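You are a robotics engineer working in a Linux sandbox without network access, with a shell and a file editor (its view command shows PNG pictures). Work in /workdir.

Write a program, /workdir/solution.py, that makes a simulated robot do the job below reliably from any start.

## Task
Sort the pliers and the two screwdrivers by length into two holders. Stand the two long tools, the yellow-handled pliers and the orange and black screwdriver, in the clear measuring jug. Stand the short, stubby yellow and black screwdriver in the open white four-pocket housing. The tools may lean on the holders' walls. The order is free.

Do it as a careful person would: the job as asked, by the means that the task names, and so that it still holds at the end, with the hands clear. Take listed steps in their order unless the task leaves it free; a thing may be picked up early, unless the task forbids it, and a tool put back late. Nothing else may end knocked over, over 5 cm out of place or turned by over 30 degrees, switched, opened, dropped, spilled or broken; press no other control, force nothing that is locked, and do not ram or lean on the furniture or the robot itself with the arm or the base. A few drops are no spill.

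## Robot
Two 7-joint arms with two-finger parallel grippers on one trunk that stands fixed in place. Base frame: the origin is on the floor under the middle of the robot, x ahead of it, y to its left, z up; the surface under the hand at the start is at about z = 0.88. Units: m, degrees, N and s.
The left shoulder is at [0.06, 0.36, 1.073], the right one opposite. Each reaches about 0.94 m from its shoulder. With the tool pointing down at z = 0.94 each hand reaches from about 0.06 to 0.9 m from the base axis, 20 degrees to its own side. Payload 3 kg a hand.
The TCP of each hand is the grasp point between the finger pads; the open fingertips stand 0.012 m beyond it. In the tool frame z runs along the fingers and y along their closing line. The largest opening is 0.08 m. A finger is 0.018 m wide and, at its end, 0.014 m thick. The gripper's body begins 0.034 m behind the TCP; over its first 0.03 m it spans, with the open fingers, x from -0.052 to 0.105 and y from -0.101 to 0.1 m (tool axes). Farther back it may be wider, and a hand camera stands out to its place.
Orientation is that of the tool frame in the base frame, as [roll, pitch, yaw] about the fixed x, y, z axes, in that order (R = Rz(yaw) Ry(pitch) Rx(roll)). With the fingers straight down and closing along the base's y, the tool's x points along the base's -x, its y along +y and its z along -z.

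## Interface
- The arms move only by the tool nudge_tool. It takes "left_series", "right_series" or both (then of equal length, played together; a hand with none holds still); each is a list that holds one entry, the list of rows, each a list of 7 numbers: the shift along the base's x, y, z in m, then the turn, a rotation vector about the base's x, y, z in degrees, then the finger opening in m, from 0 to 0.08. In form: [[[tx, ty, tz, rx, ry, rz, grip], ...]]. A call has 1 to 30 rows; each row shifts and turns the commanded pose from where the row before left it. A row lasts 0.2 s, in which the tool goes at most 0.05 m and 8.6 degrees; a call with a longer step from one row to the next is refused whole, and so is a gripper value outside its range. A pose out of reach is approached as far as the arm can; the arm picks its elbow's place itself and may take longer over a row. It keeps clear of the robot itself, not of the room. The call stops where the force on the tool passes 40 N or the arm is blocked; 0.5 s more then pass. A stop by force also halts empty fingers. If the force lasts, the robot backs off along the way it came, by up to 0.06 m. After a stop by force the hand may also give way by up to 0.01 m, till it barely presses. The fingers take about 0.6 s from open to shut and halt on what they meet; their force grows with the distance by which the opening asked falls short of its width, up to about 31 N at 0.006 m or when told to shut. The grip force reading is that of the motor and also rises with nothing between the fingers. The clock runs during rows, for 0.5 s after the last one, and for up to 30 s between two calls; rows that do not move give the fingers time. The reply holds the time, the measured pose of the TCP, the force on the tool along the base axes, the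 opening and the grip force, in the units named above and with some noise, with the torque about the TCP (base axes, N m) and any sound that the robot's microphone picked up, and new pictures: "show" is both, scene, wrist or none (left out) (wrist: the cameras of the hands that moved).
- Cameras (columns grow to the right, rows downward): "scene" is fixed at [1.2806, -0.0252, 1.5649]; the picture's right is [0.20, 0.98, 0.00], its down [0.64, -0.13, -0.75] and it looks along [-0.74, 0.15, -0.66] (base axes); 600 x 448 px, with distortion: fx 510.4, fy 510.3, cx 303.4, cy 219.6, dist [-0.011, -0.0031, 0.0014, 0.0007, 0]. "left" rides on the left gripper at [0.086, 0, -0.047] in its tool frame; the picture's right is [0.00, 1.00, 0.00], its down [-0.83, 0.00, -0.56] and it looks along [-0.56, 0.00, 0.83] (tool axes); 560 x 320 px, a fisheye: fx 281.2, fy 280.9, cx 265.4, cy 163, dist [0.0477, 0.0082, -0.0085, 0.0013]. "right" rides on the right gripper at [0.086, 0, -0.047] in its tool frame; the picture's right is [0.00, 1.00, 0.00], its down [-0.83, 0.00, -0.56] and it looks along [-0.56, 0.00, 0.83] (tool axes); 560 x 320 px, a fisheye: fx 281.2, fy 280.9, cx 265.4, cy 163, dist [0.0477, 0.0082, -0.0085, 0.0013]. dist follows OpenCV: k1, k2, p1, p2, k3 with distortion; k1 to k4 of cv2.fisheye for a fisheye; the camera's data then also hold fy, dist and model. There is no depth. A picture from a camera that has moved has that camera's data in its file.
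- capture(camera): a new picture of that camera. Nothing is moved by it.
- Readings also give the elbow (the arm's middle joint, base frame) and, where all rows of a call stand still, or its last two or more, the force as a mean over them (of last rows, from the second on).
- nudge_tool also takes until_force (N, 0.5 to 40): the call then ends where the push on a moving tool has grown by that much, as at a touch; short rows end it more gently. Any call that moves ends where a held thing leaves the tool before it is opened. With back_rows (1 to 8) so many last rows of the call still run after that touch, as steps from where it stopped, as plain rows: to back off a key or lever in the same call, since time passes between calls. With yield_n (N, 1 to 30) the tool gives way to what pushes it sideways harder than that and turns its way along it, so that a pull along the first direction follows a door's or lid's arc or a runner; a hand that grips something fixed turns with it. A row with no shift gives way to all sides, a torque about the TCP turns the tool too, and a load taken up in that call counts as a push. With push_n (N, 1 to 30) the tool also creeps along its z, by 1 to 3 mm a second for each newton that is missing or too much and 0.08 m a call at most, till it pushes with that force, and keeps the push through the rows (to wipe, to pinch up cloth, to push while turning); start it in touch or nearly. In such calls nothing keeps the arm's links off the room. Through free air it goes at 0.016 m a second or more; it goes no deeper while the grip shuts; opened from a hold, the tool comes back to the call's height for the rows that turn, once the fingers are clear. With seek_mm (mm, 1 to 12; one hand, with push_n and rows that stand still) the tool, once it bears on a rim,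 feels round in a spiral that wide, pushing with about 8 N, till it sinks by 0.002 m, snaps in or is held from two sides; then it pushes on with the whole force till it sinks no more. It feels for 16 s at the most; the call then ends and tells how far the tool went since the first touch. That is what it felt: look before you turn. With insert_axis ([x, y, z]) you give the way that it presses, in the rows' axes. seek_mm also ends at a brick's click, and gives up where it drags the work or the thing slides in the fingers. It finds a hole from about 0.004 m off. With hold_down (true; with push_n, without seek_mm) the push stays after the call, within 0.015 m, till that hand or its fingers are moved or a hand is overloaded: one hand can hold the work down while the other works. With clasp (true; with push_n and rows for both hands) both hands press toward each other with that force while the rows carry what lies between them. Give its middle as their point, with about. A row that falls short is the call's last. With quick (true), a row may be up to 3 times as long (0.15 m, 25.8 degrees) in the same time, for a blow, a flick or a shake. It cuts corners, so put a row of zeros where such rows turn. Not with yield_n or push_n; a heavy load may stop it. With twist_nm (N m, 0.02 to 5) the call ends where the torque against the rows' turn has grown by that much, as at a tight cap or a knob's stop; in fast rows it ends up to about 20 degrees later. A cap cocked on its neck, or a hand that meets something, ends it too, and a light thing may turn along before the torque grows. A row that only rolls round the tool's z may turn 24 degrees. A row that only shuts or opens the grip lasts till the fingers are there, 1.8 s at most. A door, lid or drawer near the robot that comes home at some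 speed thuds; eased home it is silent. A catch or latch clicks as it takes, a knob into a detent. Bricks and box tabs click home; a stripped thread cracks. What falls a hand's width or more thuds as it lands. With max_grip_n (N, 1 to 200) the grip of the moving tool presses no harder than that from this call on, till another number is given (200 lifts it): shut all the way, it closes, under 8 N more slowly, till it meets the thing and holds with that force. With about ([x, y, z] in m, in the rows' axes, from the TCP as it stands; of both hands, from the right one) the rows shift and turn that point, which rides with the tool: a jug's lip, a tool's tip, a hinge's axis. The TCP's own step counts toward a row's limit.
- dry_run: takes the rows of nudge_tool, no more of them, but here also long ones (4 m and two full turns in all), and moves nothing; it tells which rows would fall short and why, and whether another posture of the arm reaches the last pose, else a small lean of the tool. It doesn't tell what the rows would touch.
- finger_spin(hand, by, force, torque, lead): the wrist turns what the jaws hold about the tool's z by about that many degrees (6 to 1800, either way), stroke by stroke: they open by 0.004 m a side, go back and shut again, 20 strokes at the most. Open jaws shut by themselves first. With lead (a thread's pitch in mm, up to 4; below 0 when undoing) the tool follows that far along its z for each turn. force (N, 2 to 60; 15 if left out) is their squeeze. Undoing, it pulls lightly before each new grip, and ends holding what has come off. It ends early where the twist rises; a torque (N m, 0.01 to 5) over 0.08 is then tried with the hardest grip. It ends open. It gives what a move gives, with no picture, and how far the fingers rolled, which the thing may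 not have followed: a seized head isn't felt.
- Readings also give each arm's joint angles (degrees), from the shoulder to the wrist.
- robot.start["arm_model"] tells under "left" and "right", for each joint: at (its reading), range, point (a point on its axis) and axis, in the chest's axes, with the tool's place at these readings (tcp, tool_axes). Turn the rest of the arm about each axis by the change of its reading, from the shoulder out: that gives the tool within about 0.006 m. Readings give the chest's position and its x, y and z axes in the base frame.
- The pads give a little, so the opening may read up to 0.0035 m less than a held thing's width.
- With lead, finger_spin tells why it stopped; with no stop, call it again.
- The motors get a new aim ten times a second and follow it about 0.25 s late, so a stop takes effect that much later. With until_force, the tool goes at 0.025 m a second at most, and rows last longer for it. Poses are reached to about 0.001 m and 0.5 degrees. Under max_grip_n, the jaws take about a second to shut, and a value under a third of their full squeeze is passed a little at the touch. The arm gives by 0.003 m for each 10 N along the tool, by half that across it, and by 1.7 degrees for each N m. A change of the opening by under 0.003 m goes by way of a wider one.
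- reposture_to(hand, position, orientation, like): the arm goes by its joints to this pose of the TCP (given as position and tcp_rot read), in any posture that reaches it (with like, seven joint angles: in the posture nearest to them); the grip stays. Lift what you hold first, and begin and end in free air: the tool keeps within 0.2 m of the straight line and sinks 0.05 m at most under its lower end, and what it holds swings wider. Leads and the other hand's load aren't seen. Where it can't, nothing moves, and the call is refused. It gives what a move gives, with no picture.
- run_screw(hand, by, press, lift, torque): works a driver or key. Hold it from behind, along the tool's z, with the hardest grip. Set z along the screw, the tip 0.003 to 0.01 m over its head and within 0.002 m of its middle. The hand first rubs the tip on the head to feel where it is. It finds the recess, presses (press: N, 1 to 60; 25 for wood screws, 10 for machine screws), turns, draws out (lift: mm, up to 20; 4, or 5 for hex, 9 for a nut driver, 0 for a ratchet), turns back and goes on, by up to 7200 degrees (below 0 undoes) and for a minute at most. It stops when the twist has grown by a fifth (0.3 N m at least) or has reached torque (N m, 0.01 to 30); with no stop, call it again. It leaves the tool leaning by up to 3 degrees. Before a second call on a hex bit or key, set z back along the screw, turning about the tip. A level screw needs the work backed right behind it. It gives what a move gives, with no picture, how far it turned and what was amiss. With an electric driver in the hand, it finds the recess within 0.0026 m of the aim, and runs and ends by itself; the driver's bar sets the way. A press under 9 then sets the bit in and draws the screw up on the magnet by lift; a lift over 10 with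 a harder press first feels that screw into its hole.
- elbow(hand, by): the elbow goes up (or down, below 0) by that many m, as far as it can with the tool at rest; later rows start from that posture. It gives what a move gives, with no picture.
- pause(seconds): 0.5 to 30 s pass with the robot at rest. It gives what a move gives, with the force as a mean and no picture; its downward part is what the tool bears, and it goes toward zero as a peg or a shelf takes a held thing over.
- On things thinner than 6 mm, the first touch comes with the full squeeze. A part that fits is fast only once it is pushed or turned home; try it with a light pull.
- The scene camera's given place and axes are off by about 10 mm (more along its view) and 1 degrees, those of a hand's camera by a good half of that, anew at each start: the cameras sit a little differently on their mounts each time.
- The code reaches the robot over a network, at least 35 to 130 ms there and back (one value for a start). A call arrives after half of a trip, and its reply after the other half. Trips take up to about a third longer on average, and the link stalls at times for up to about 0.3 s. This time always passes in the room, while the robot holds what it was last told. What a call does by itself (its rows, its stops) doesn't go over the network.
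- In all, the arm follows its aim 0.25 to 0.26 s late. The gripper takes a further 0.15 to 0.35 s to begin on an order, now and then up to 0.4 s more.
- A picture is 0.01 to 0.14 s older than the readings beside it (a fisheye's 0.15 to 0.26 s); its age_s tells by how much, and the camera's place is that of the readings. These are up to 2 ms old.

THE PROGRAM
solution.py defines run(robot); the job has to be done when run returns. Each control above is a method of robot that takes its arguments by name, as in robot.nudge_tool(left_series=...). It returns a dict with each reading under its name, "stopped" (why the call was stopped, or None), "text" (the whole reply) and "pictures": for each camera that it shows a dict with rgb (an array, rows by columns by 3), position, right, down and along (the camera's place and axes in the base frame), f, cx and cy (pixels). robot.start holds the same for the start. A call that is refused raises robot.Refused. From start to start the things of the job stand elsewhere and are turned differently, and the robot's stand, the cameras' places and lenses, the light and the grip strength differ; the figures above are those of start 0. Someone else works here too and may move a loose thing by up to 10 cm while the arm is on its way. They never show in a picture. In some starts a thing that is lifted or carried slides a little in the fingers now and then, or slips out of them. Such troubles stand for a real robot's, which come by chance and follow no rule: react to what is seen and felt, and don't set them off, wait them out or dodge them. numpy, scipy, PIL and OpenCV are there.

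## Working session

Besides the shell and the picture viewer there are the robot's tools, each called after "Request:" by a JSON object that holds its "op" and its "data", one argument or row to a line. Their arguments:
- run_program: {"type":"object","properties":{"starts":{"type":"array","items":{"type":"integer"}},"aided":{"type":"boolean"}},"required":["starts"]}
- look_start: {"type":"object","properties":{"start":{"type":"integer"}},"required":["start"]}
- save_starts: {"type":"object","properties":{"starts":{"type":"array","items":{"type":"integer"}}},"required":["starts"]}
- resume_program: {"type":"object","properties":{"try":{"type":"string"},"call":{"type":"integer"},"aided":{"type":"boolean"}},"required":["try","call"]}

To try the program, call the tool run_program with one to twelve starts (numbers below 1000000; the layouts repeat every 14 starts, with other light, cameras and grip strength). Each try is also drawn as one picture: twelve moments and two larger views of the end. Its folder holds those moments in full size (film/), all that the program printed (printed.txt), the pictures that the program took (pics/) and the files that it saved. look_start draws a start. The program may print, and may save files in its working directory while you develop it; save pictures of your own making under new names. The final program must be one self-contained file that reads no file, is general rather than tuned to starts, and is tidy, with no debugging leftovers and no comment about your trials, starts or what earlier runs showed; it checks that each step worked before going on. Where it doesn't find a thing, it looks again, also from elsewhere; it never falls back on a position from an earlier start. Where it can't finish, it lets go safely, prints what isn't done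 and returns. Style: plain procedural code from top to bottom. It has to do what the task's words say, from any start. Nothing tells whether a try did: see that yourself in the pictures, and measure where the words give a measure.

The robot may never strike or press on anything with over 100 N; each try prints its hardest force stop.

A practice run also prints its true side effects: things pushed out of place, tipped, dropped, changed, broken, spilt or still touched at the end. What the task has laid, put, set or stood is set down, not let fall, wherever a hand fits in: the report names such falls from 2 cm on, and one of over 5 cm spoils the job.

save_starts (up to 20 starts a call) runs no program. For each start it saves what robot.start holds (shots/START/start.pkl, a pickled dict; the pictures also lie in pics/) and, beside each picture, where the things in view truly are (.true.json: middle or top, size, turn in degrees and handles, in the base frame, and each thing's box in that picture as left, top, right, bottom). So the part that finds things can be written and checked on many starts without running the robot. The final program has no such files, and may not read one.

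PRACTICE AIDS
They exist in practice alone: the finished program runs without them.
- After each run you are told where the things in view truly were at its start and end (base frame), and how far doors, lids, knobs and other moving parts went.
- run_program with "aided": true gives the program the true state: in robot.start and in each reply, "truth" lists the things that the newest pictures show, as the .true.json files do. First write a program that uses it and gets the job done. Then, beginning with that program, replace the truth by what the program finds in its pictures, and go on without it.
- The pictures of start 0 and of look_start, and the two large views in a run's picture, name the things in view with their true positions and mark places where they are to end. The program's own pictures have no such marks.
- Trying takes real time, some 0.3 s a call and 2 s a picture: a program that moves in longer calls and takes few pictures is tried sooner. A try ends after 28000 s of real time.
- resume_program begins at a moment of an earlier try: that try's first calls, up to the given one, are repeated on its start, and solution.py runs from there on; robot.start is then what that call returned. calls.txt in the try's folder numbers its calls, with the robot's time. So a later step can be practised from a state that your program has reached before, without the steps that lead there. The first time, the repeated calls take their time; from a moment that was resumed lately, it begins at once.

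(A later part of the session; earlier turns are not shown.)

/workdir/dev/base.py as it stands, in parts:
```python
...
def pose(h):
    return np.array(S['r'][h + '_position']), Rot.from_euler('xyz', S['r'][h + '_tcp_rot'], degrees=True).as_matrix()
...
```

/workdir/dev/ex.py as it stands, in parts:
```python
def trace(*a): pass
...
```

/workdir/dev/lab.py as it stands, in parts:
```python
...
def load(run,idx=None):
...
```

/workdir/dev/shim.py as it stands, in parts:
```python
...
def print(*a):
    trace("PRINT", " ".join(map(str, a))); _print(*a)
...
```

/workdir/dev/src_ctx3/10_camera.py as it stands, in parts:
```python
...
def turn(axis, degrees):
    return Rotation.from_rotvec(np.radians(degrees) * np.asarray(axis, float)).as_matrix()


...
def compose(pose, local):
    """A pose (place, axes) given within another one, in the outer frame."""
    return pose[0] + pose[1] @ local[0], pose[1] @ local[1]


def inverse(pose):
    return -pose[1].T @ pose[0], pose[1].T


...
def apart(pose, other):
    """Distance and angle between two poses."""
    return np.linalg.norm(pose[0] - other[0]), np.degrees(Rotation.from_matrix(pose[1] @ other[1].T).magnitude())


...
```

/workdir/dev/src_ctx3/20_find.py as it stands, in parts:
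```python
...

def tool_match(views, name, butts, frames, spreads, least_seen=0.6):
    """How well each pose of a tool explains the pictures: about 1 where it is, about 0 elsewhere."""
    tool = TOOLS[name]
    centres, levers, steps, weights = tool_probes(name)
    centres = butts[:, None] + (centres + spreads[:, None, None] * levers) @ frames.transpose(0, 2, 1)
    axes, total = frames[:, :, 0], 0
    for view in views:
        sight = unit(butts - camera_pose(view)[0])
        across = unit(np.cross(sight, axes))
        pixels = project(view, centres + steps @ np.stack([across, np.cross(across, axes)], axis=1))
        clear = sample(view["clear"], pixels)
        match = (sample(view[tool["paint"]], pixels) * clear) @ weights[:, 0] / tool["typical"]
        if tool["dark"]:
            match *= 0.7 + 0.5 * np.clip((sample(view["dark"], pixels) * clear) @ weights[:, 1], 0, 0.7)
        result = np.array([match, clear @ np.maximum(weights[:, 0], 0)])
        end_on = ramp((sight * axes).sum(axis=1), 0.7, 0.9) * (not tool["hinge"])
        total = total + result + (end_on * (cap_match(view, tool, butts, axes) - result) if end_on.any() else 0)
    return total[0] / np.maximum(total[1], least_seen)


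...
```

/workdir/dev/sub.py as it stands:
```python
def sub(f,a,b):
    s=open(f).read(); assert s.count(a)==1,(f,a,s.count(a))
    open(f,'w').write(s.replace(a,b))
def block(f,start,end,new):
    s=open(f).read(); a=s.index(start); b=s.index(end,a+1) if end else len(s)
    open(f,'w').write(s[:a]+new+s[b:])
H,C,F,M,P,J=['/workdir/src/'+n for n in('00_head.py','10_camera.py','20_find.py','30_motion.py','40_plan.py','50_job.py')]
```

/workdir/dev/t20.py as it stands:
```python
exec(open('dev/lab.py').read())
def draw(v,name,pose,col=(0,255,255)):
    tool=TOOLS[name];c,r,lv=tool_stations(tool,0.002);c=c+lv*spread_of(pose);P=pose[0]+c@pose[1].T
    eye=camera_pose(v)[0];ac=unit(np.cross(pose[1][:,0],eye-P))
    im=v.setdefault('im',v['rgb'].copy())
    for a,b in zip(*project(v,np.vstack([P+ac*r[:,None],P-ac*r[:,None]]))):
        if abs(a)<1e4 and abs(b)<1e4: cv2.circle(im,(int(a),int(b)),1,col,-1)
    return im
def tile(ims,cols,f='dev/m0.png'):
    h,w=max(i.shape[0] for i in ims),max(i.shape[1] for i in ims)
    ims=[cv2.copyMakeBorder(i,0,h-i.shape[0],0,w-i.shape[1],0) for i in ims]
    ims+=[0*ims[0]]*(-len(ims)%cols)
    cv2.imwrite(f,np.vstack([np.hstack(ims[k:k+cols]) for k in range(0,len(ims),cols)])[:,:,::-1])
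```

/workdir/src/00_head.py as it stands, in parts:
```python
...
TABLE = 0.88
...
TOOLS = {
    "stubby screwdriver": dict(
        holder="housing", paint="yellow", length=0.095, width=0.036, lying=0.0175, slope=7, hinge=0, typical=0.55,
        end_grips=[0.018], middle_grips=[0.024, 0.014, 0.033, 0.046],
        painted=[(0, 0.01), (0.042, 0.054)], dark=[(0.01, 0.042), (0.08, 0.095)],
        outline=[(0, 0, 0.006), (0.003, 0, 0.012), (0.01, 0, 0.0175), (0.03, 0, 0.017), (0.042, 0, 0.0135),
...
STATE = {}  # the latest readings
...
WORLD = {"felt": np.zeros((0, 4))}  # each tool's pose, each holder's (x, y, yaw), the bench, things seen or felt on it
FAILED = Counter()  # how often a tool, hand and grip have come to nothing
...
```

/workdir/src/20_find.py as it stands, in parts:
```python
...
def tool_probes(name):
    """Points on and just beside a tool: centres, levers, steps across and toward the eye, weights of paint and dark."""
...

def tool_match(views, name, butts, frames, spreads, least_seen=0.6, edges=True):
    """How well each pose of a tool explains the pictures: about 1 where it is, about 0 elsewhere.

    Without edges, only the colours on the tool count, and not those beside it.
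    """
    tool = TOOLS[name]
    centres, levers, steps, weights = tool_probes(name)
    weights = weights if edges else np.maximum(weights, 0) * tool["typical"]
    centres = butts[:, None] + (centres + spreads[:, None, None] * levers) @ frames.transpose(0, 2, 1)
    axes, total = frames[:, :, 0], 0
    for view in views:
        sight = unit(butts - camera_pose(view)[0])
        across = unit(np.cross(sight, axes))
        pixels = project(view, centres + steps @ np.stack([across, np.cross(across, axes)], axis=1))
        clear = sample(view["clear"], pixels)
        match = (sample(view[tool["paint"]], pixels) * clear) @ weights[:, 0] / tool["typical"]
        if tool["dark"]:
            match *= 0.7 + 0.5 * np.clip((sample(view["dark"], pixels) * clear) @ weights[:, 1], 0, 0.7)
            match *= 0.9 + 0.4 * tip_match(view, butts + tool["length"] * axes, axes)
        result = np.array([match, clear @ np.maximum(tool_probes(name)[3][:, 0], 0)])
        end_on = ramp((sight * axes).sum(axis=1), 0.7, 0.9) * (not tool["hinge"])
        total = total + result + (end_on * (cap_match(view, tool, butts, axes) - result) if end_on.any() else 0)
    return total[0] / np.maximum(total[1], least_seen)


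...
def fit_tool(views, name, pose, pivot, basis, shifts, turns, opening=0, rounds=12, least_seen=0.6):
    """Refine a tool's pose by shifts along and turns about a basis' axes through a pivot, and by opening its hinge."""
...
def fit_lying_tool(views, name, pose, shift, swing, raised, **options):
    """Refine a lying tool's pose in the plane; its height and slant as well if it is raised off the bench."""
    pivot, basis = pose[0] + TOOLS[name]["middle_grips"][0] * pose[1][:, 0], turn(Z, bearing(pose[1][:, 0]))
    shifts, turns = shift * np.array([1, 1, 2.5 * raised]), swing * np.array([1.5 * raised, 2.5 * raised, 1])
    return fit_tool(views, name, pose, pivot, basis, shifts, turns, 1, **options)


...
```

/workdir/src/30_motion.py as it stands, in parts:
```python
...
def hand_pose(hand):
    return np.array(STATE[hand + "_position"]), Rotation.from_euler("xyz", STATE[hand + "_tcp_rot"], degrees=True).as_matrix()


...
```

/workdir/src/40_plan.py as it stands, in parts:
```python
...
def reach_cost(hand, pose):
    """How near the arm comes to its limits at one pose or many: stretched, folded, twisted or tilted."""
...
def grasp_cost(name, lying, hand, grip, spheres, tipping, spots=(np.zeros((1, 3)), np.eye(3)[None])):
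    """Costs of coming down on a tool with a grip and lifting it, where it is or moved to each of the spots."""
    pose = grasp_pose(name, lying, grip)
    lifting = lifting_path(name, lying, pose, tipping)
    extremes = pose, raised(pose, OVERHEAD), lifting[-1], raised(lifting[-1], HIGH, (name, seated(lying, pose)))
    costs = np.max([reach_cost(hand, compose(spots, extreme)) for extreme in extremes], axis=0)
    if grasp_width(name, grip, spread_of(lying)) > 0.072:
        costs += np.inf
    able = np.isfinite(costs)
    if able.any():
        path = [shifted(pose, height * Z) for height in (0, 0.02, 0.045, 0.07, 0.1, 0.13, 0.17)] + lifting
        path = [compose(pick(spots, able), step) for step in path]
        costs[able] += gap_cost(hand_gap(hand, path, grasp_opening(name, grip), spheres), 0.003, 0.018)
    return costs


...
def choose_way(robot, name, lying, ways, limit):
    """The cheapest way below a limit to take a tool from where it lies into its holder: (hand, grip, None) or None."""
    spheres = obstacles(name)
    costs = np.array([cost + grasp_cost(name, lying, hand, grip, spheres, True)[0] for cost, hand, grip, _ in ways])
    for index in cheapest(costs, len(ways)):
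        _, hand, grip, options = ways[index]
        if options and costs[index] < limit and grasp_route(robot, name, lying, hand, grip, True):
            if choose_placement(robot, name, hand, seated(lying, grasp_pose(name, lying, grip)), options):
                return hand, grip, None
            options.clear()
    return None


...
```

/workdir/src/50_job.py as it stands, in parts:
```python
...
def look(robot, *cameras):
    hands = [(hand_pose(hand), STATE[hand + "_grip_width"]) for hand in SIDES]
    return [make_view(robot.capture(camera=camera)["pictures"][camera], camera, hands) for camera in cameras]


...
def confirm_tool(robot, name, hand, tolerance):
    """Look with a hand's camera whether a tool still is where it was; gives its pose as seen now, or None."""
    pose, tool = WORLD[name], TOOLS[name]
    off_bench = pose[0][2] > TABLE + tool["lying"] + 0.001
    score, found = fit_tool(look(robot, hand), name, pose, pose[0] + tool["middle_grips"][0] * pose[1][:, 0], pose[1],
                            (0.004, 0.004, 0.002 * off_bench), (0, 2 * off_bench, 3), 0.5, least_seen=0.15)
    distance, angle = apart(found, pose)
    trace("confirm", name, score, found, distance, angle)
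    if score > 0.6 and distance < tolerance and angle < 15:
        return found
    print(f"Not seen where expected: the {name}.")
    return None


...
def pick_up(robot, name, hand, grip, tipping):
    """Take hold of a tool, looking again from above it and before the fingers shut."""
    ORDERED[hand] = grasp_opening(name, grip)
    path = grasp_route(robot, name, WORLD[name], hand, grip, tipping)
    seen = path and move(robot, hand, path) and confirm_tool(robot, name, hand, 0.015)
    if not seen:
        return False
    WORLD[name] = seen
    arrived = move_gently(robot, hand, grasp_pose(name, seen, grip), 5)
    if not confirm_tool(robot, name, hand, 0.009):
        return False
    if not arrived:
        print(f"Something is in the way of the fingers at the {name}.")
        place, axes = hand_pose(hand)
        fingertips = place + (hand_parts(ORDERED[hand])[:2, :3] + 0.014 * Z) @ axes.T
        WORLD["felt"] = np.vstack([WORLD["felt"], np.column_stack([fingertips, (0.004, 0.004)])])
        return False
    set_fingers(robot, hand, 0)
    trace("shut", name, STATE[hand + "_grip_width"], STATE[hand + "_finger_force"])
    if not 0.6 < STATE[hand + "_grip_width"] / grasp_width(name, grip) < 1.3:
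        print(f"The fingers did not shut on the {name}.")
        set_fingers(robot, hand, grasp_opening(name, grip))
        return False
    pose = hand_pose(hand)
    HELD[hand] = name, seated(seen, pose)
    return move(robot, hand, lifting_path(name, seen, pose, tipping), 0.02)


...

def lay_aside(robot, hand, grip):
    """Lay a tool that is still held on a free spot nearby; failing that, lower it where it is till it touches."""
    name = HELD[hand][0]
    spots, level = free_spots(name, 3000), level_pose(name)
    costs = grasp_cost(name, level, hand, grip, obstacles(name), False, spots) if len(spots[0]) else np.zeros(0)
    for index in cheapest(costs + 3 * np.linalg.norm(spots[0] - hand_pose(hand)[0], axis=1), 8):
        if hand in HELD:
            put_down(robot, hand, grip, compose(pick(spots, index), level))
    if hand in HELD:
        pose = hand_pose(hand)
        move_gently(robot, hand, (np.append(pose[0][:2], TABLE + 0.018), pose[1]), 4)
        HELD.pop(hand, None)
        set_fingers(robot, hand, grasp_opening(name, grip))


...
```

```bash
cd /workdir; python3 - <<'E'
exec(open('dev/sub.py').read())
sub(F,'''def tool_match(views, name, butts, frames, spreads, least_seen=0.6, edges=True):
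    """How well each pose of a tool explains the pictures: about 1 where it is, about 0 elsewhere.

    Without edges, only the colours on the tool count, and not those beside it.
    """
    tool = TOOLS[name]
    centres, levers, steps, weights = tool_probes(name)
    weights = weights if edges else np.maximum(weights, 0) * tool["typical"]
''','''def tool_match(views, name, butts, frames, spreads, least_seen=0.6):
    """How well each pose of a tool explains the pictures: about 1 where it is, about 0 elsewhere."""
    tool = TOOLS[name]
    centres, levers, steps, weights = tool_probes(name)
''')
sub(F,"clear @ np.maximum(tool_probes(name)[3][:, 0], 0)])","clear @ np.maximum(weights[:, 0], 0)])")
sub(J,'''    pose, tool = WORLD[name], TOOLS[name]
    off_bench = pose[0][2] > TABLE + tool["lying"] + 0.001
    score, found = fit_tool(look(robot, hand), name, pose, pose[0] + tool["middle_grips"][0] * pose[1][:, 0], pose[1],
                            (0.004, 0.004, 0.002 * off_bench), (0, 2 * off_bench, 3), 0.5, least_seen=0.15)
    distance, angle = apart(found, pose)
''','''    score, found = fit_lying_tool(look(robot, hand), name, WORLD[name], 0.004, 3, False, least_seen=0.15)
    distance, angle = apart(found, WORLD[name])
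''')
sub(J,'confirm_tool(robot, name, hand, 0.009)','confirm_tool(robot, name, hand, 0.012)')
sub(J,'''        lay_aside(robot, hand, grip)
    return done''','''        lay_aside(robot, hand, grip)
    FAILED[name, hand, grip] += 0 if done else 1
    return done''')
sub(P,'''    costs = np.array([cost + grasp_cost(name, lying, hand, grip, spheres, True)[0] for cost, hand, grip, _ in ways])
''','''    costs = np.array([cost + grasp_cost(name, lying, hand, grip, spheres, True)[0] for cost, hand, grip, _ in ways])
''')
sub(P,'''    costs = np.max([reach_cost(hand, compose(spots, extreme)) for extreme in extremes], axis=0)
''','''    costs = np.max([reach_cost(hand, compose(spots, extreme)) for extreme in extremes], axis=0)
    costs += 0.5 * FAILED[name, hand, grip]
''')
E
cat > dev/t25.py <<'E'
exec(open('dev/t20.py').read())
import re
for d in sorted(glob.glob('runs/0[12][2-9]_start*')):
    if not os.path.exists(d+'/log.pkl') or not os.path.exists(d+'/trace.txt'): continue
    lines=[l for l in open(d+'/trace.txt') if ' held ' in l and 'dE' in l and 'pliers' not in l]
    for l in lines:
        i=int(re.search(r' p(\d+)',l).group(1))
        V,T=load(d[5:],[i-3,i-2,i-1]); STATE.update(V[0]['state'])
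        hand=list(V[0]['held'])[0]; n,held=V[0]['held'][hand]; pose=hand_pose(hand)
        R=turn(held[1][:,1],TOOLS[n]['slope']); exp=compose(pose,(R@held[0],R@held[1]))
        un=fit_tool(V,n,exp,*pose,(0,0,0),(0,0,0),rounds=1)[0]
        out=f"{d[5:]} {n[:4]} un {un:.2f}"
        for views in (V,V[:2]):
            s,f=max((fit_tool(views,n,exp,*pose,(sh,0.001,sh),(2,an,0)) for sh,an in((.002,3),(.008,25))),key=lambda f:f[0])
            rel=compose(inverse(exp),f); tip=rel[0]+TOOLS[n]['length']*(rel[1][:,0]-X)
            out+=f" | {s:.2f} pitch {np.degrees(np.arcsin(-rel[1][2,0])):5.1f} butt {np.round(1000*rel[0]).astype(int)} tip {np.round(1000*tip).astype(int)}"
        print(out,re.search(r'dE.*',l).group(0),flush=True)
E
timeout 570 python3 dev/t25.py
```

```text
015_start42 stub un 0.77 | 1.53 pitch  -0.8 butt [-4  2  2] tip [-4  1  3] | 1.52 pitch  -1.3 butt [-4  2  1] tip [-4  1  3] dE[-1  0 -2] Tinc 76
015_start42 long un 1.03 | 1.24 pitch   1.4 butt [-2  3  3] tip [-3 -1 -2] | 1.29 pitch  -1.0 butt [-2 -2 -2] tip [-2  3  2] dE[0 0 1] Tinc 79
015_start45 stub un 0.97 | 1.52 pitch   0.8 butt [-2  3  3] tip [-2 -2  2] | 1.75 pitch  -0.7 butt [-2  3  3] tip [-2 -2  4] dE[ 0 -1  0] Tinc 76
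015_start45 long un 1.30 | 1.33 pitch   0.6 butt [0 1 1] tip [ 0  0 -1] | 1.30 pitch   0.2 butt [ 1 -4  1] tip [1 4 0] dE[-1  0  2] Tinc 79
015_start46 stub un 0.77 | 1.92 pitch  -1.5 butt [-2  3 -2] tip [-2  1  1] | 1.91 pitch  -1.6 butt [-2  3 -2] tip [-2  1  1] dE[-5 -8  1] Tinc 88
015_start46 long un 0.68 | 1.32 pitch   5.4 butt [ 3 -2  4] tip [  2  -1 -15] | 1.26 pitch   4.9 butt [ 3 -3  2] tip [  3   1 -15] dE[-4  5  6] Tinc 77
015_start46 long un 0.90 | 1.30 pitch  -3.6 butt [ 0 -2 -1] tip [-1 -1 12] | 1.26 pitch  -3.4 butt [ 0 -3 -2] tip [ 0  2 10] dE[ 0 -5  3] Tinc 76
015_start47 stub un 0.72 | 1.35 pitch  -2.8 butt [-3  2 -1] tip [-3 -2  4] | 1.35 pitch  -2.9 butt [-3  2 -1] tip [-3 -2  4] dE[0 0 0] Tinc 76
015_start47 long un 1.19 | 1.24 pitch   0.6 butt [ 0  1 -1] tip [ 0 -2 -3] | 1.42 pitch  -0.3 butt [ 0  1 -3] tip [ 0 -2 -1] dE[1 0 2] Tinc 78
022_start49 stub un 0.82 | 1.45 pitch   2.7 butt [-3 -4  5] tip [-3  1  0] | 1.87 pitch  -1.0 butt [-3 -5  1] tip [-3  1  3] dE[-7  0 -1] Tinc 74
022_start49 long un 1.14 | 1.36 pitch   3.3 butt [ 0 -2  6] tip [-1  2 -6] | 1.32 pitch   3.9 butt [-1  3  7] tip [-2 -5 -6] dE[1 2 3] Tinc 83
022_start50 stub un 1.15 | 1.67 pitch   5.6 butt [-1 -1  6] tip [-2 -2 -3] | 1.67 pitch   4.6 butt [-2  1  4] tip [-2 -3 -4] dE[3 0 0] Tinc 80
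022_start50 long un 1.26 | 1.30 pitch  -0.2 butt [ 0 -2  0] tip [-1  4  0] | 1.28 pitch   0.2 butt [ 0 -2  0] tip [0 4 0] dE[-2  1  0] Tinc 78
022_start52 long un 1.24 | 1.37 pitch   0.9 butt [-1  1  3] tip [-1 -1  0] | 1.40 pitch   0.1 butt [-1 -4  1] tip [-1  3  1] dE[0 1 2] Tinc 79
```

```bash
cd /workdir; ls; wc -l src/*.py; cat build.sh
```

```text
build.sh
dev
pics
runs
shots
solution.py
src
start0
   62 src/00_head.py
  175 src/10_camera.py
  311 src/20_find.py
  156 src/30_motion.py
  317 src/40_plan.py
  299 src/50_job.py
 1320 total
#!/bin/bash
# dev: with logger; otherwise the clean program (trace lines stripped)
cd /workdir
if [ "$1" = dev ]; then cat src/*.py dev/shim.py > solution.py; else cat src/*.py | grep -v '^ *trace(' > solution.py; fi
python3 -c "import ast;ast.parse(open('solution.py').read())" && wc -l solution.py
```

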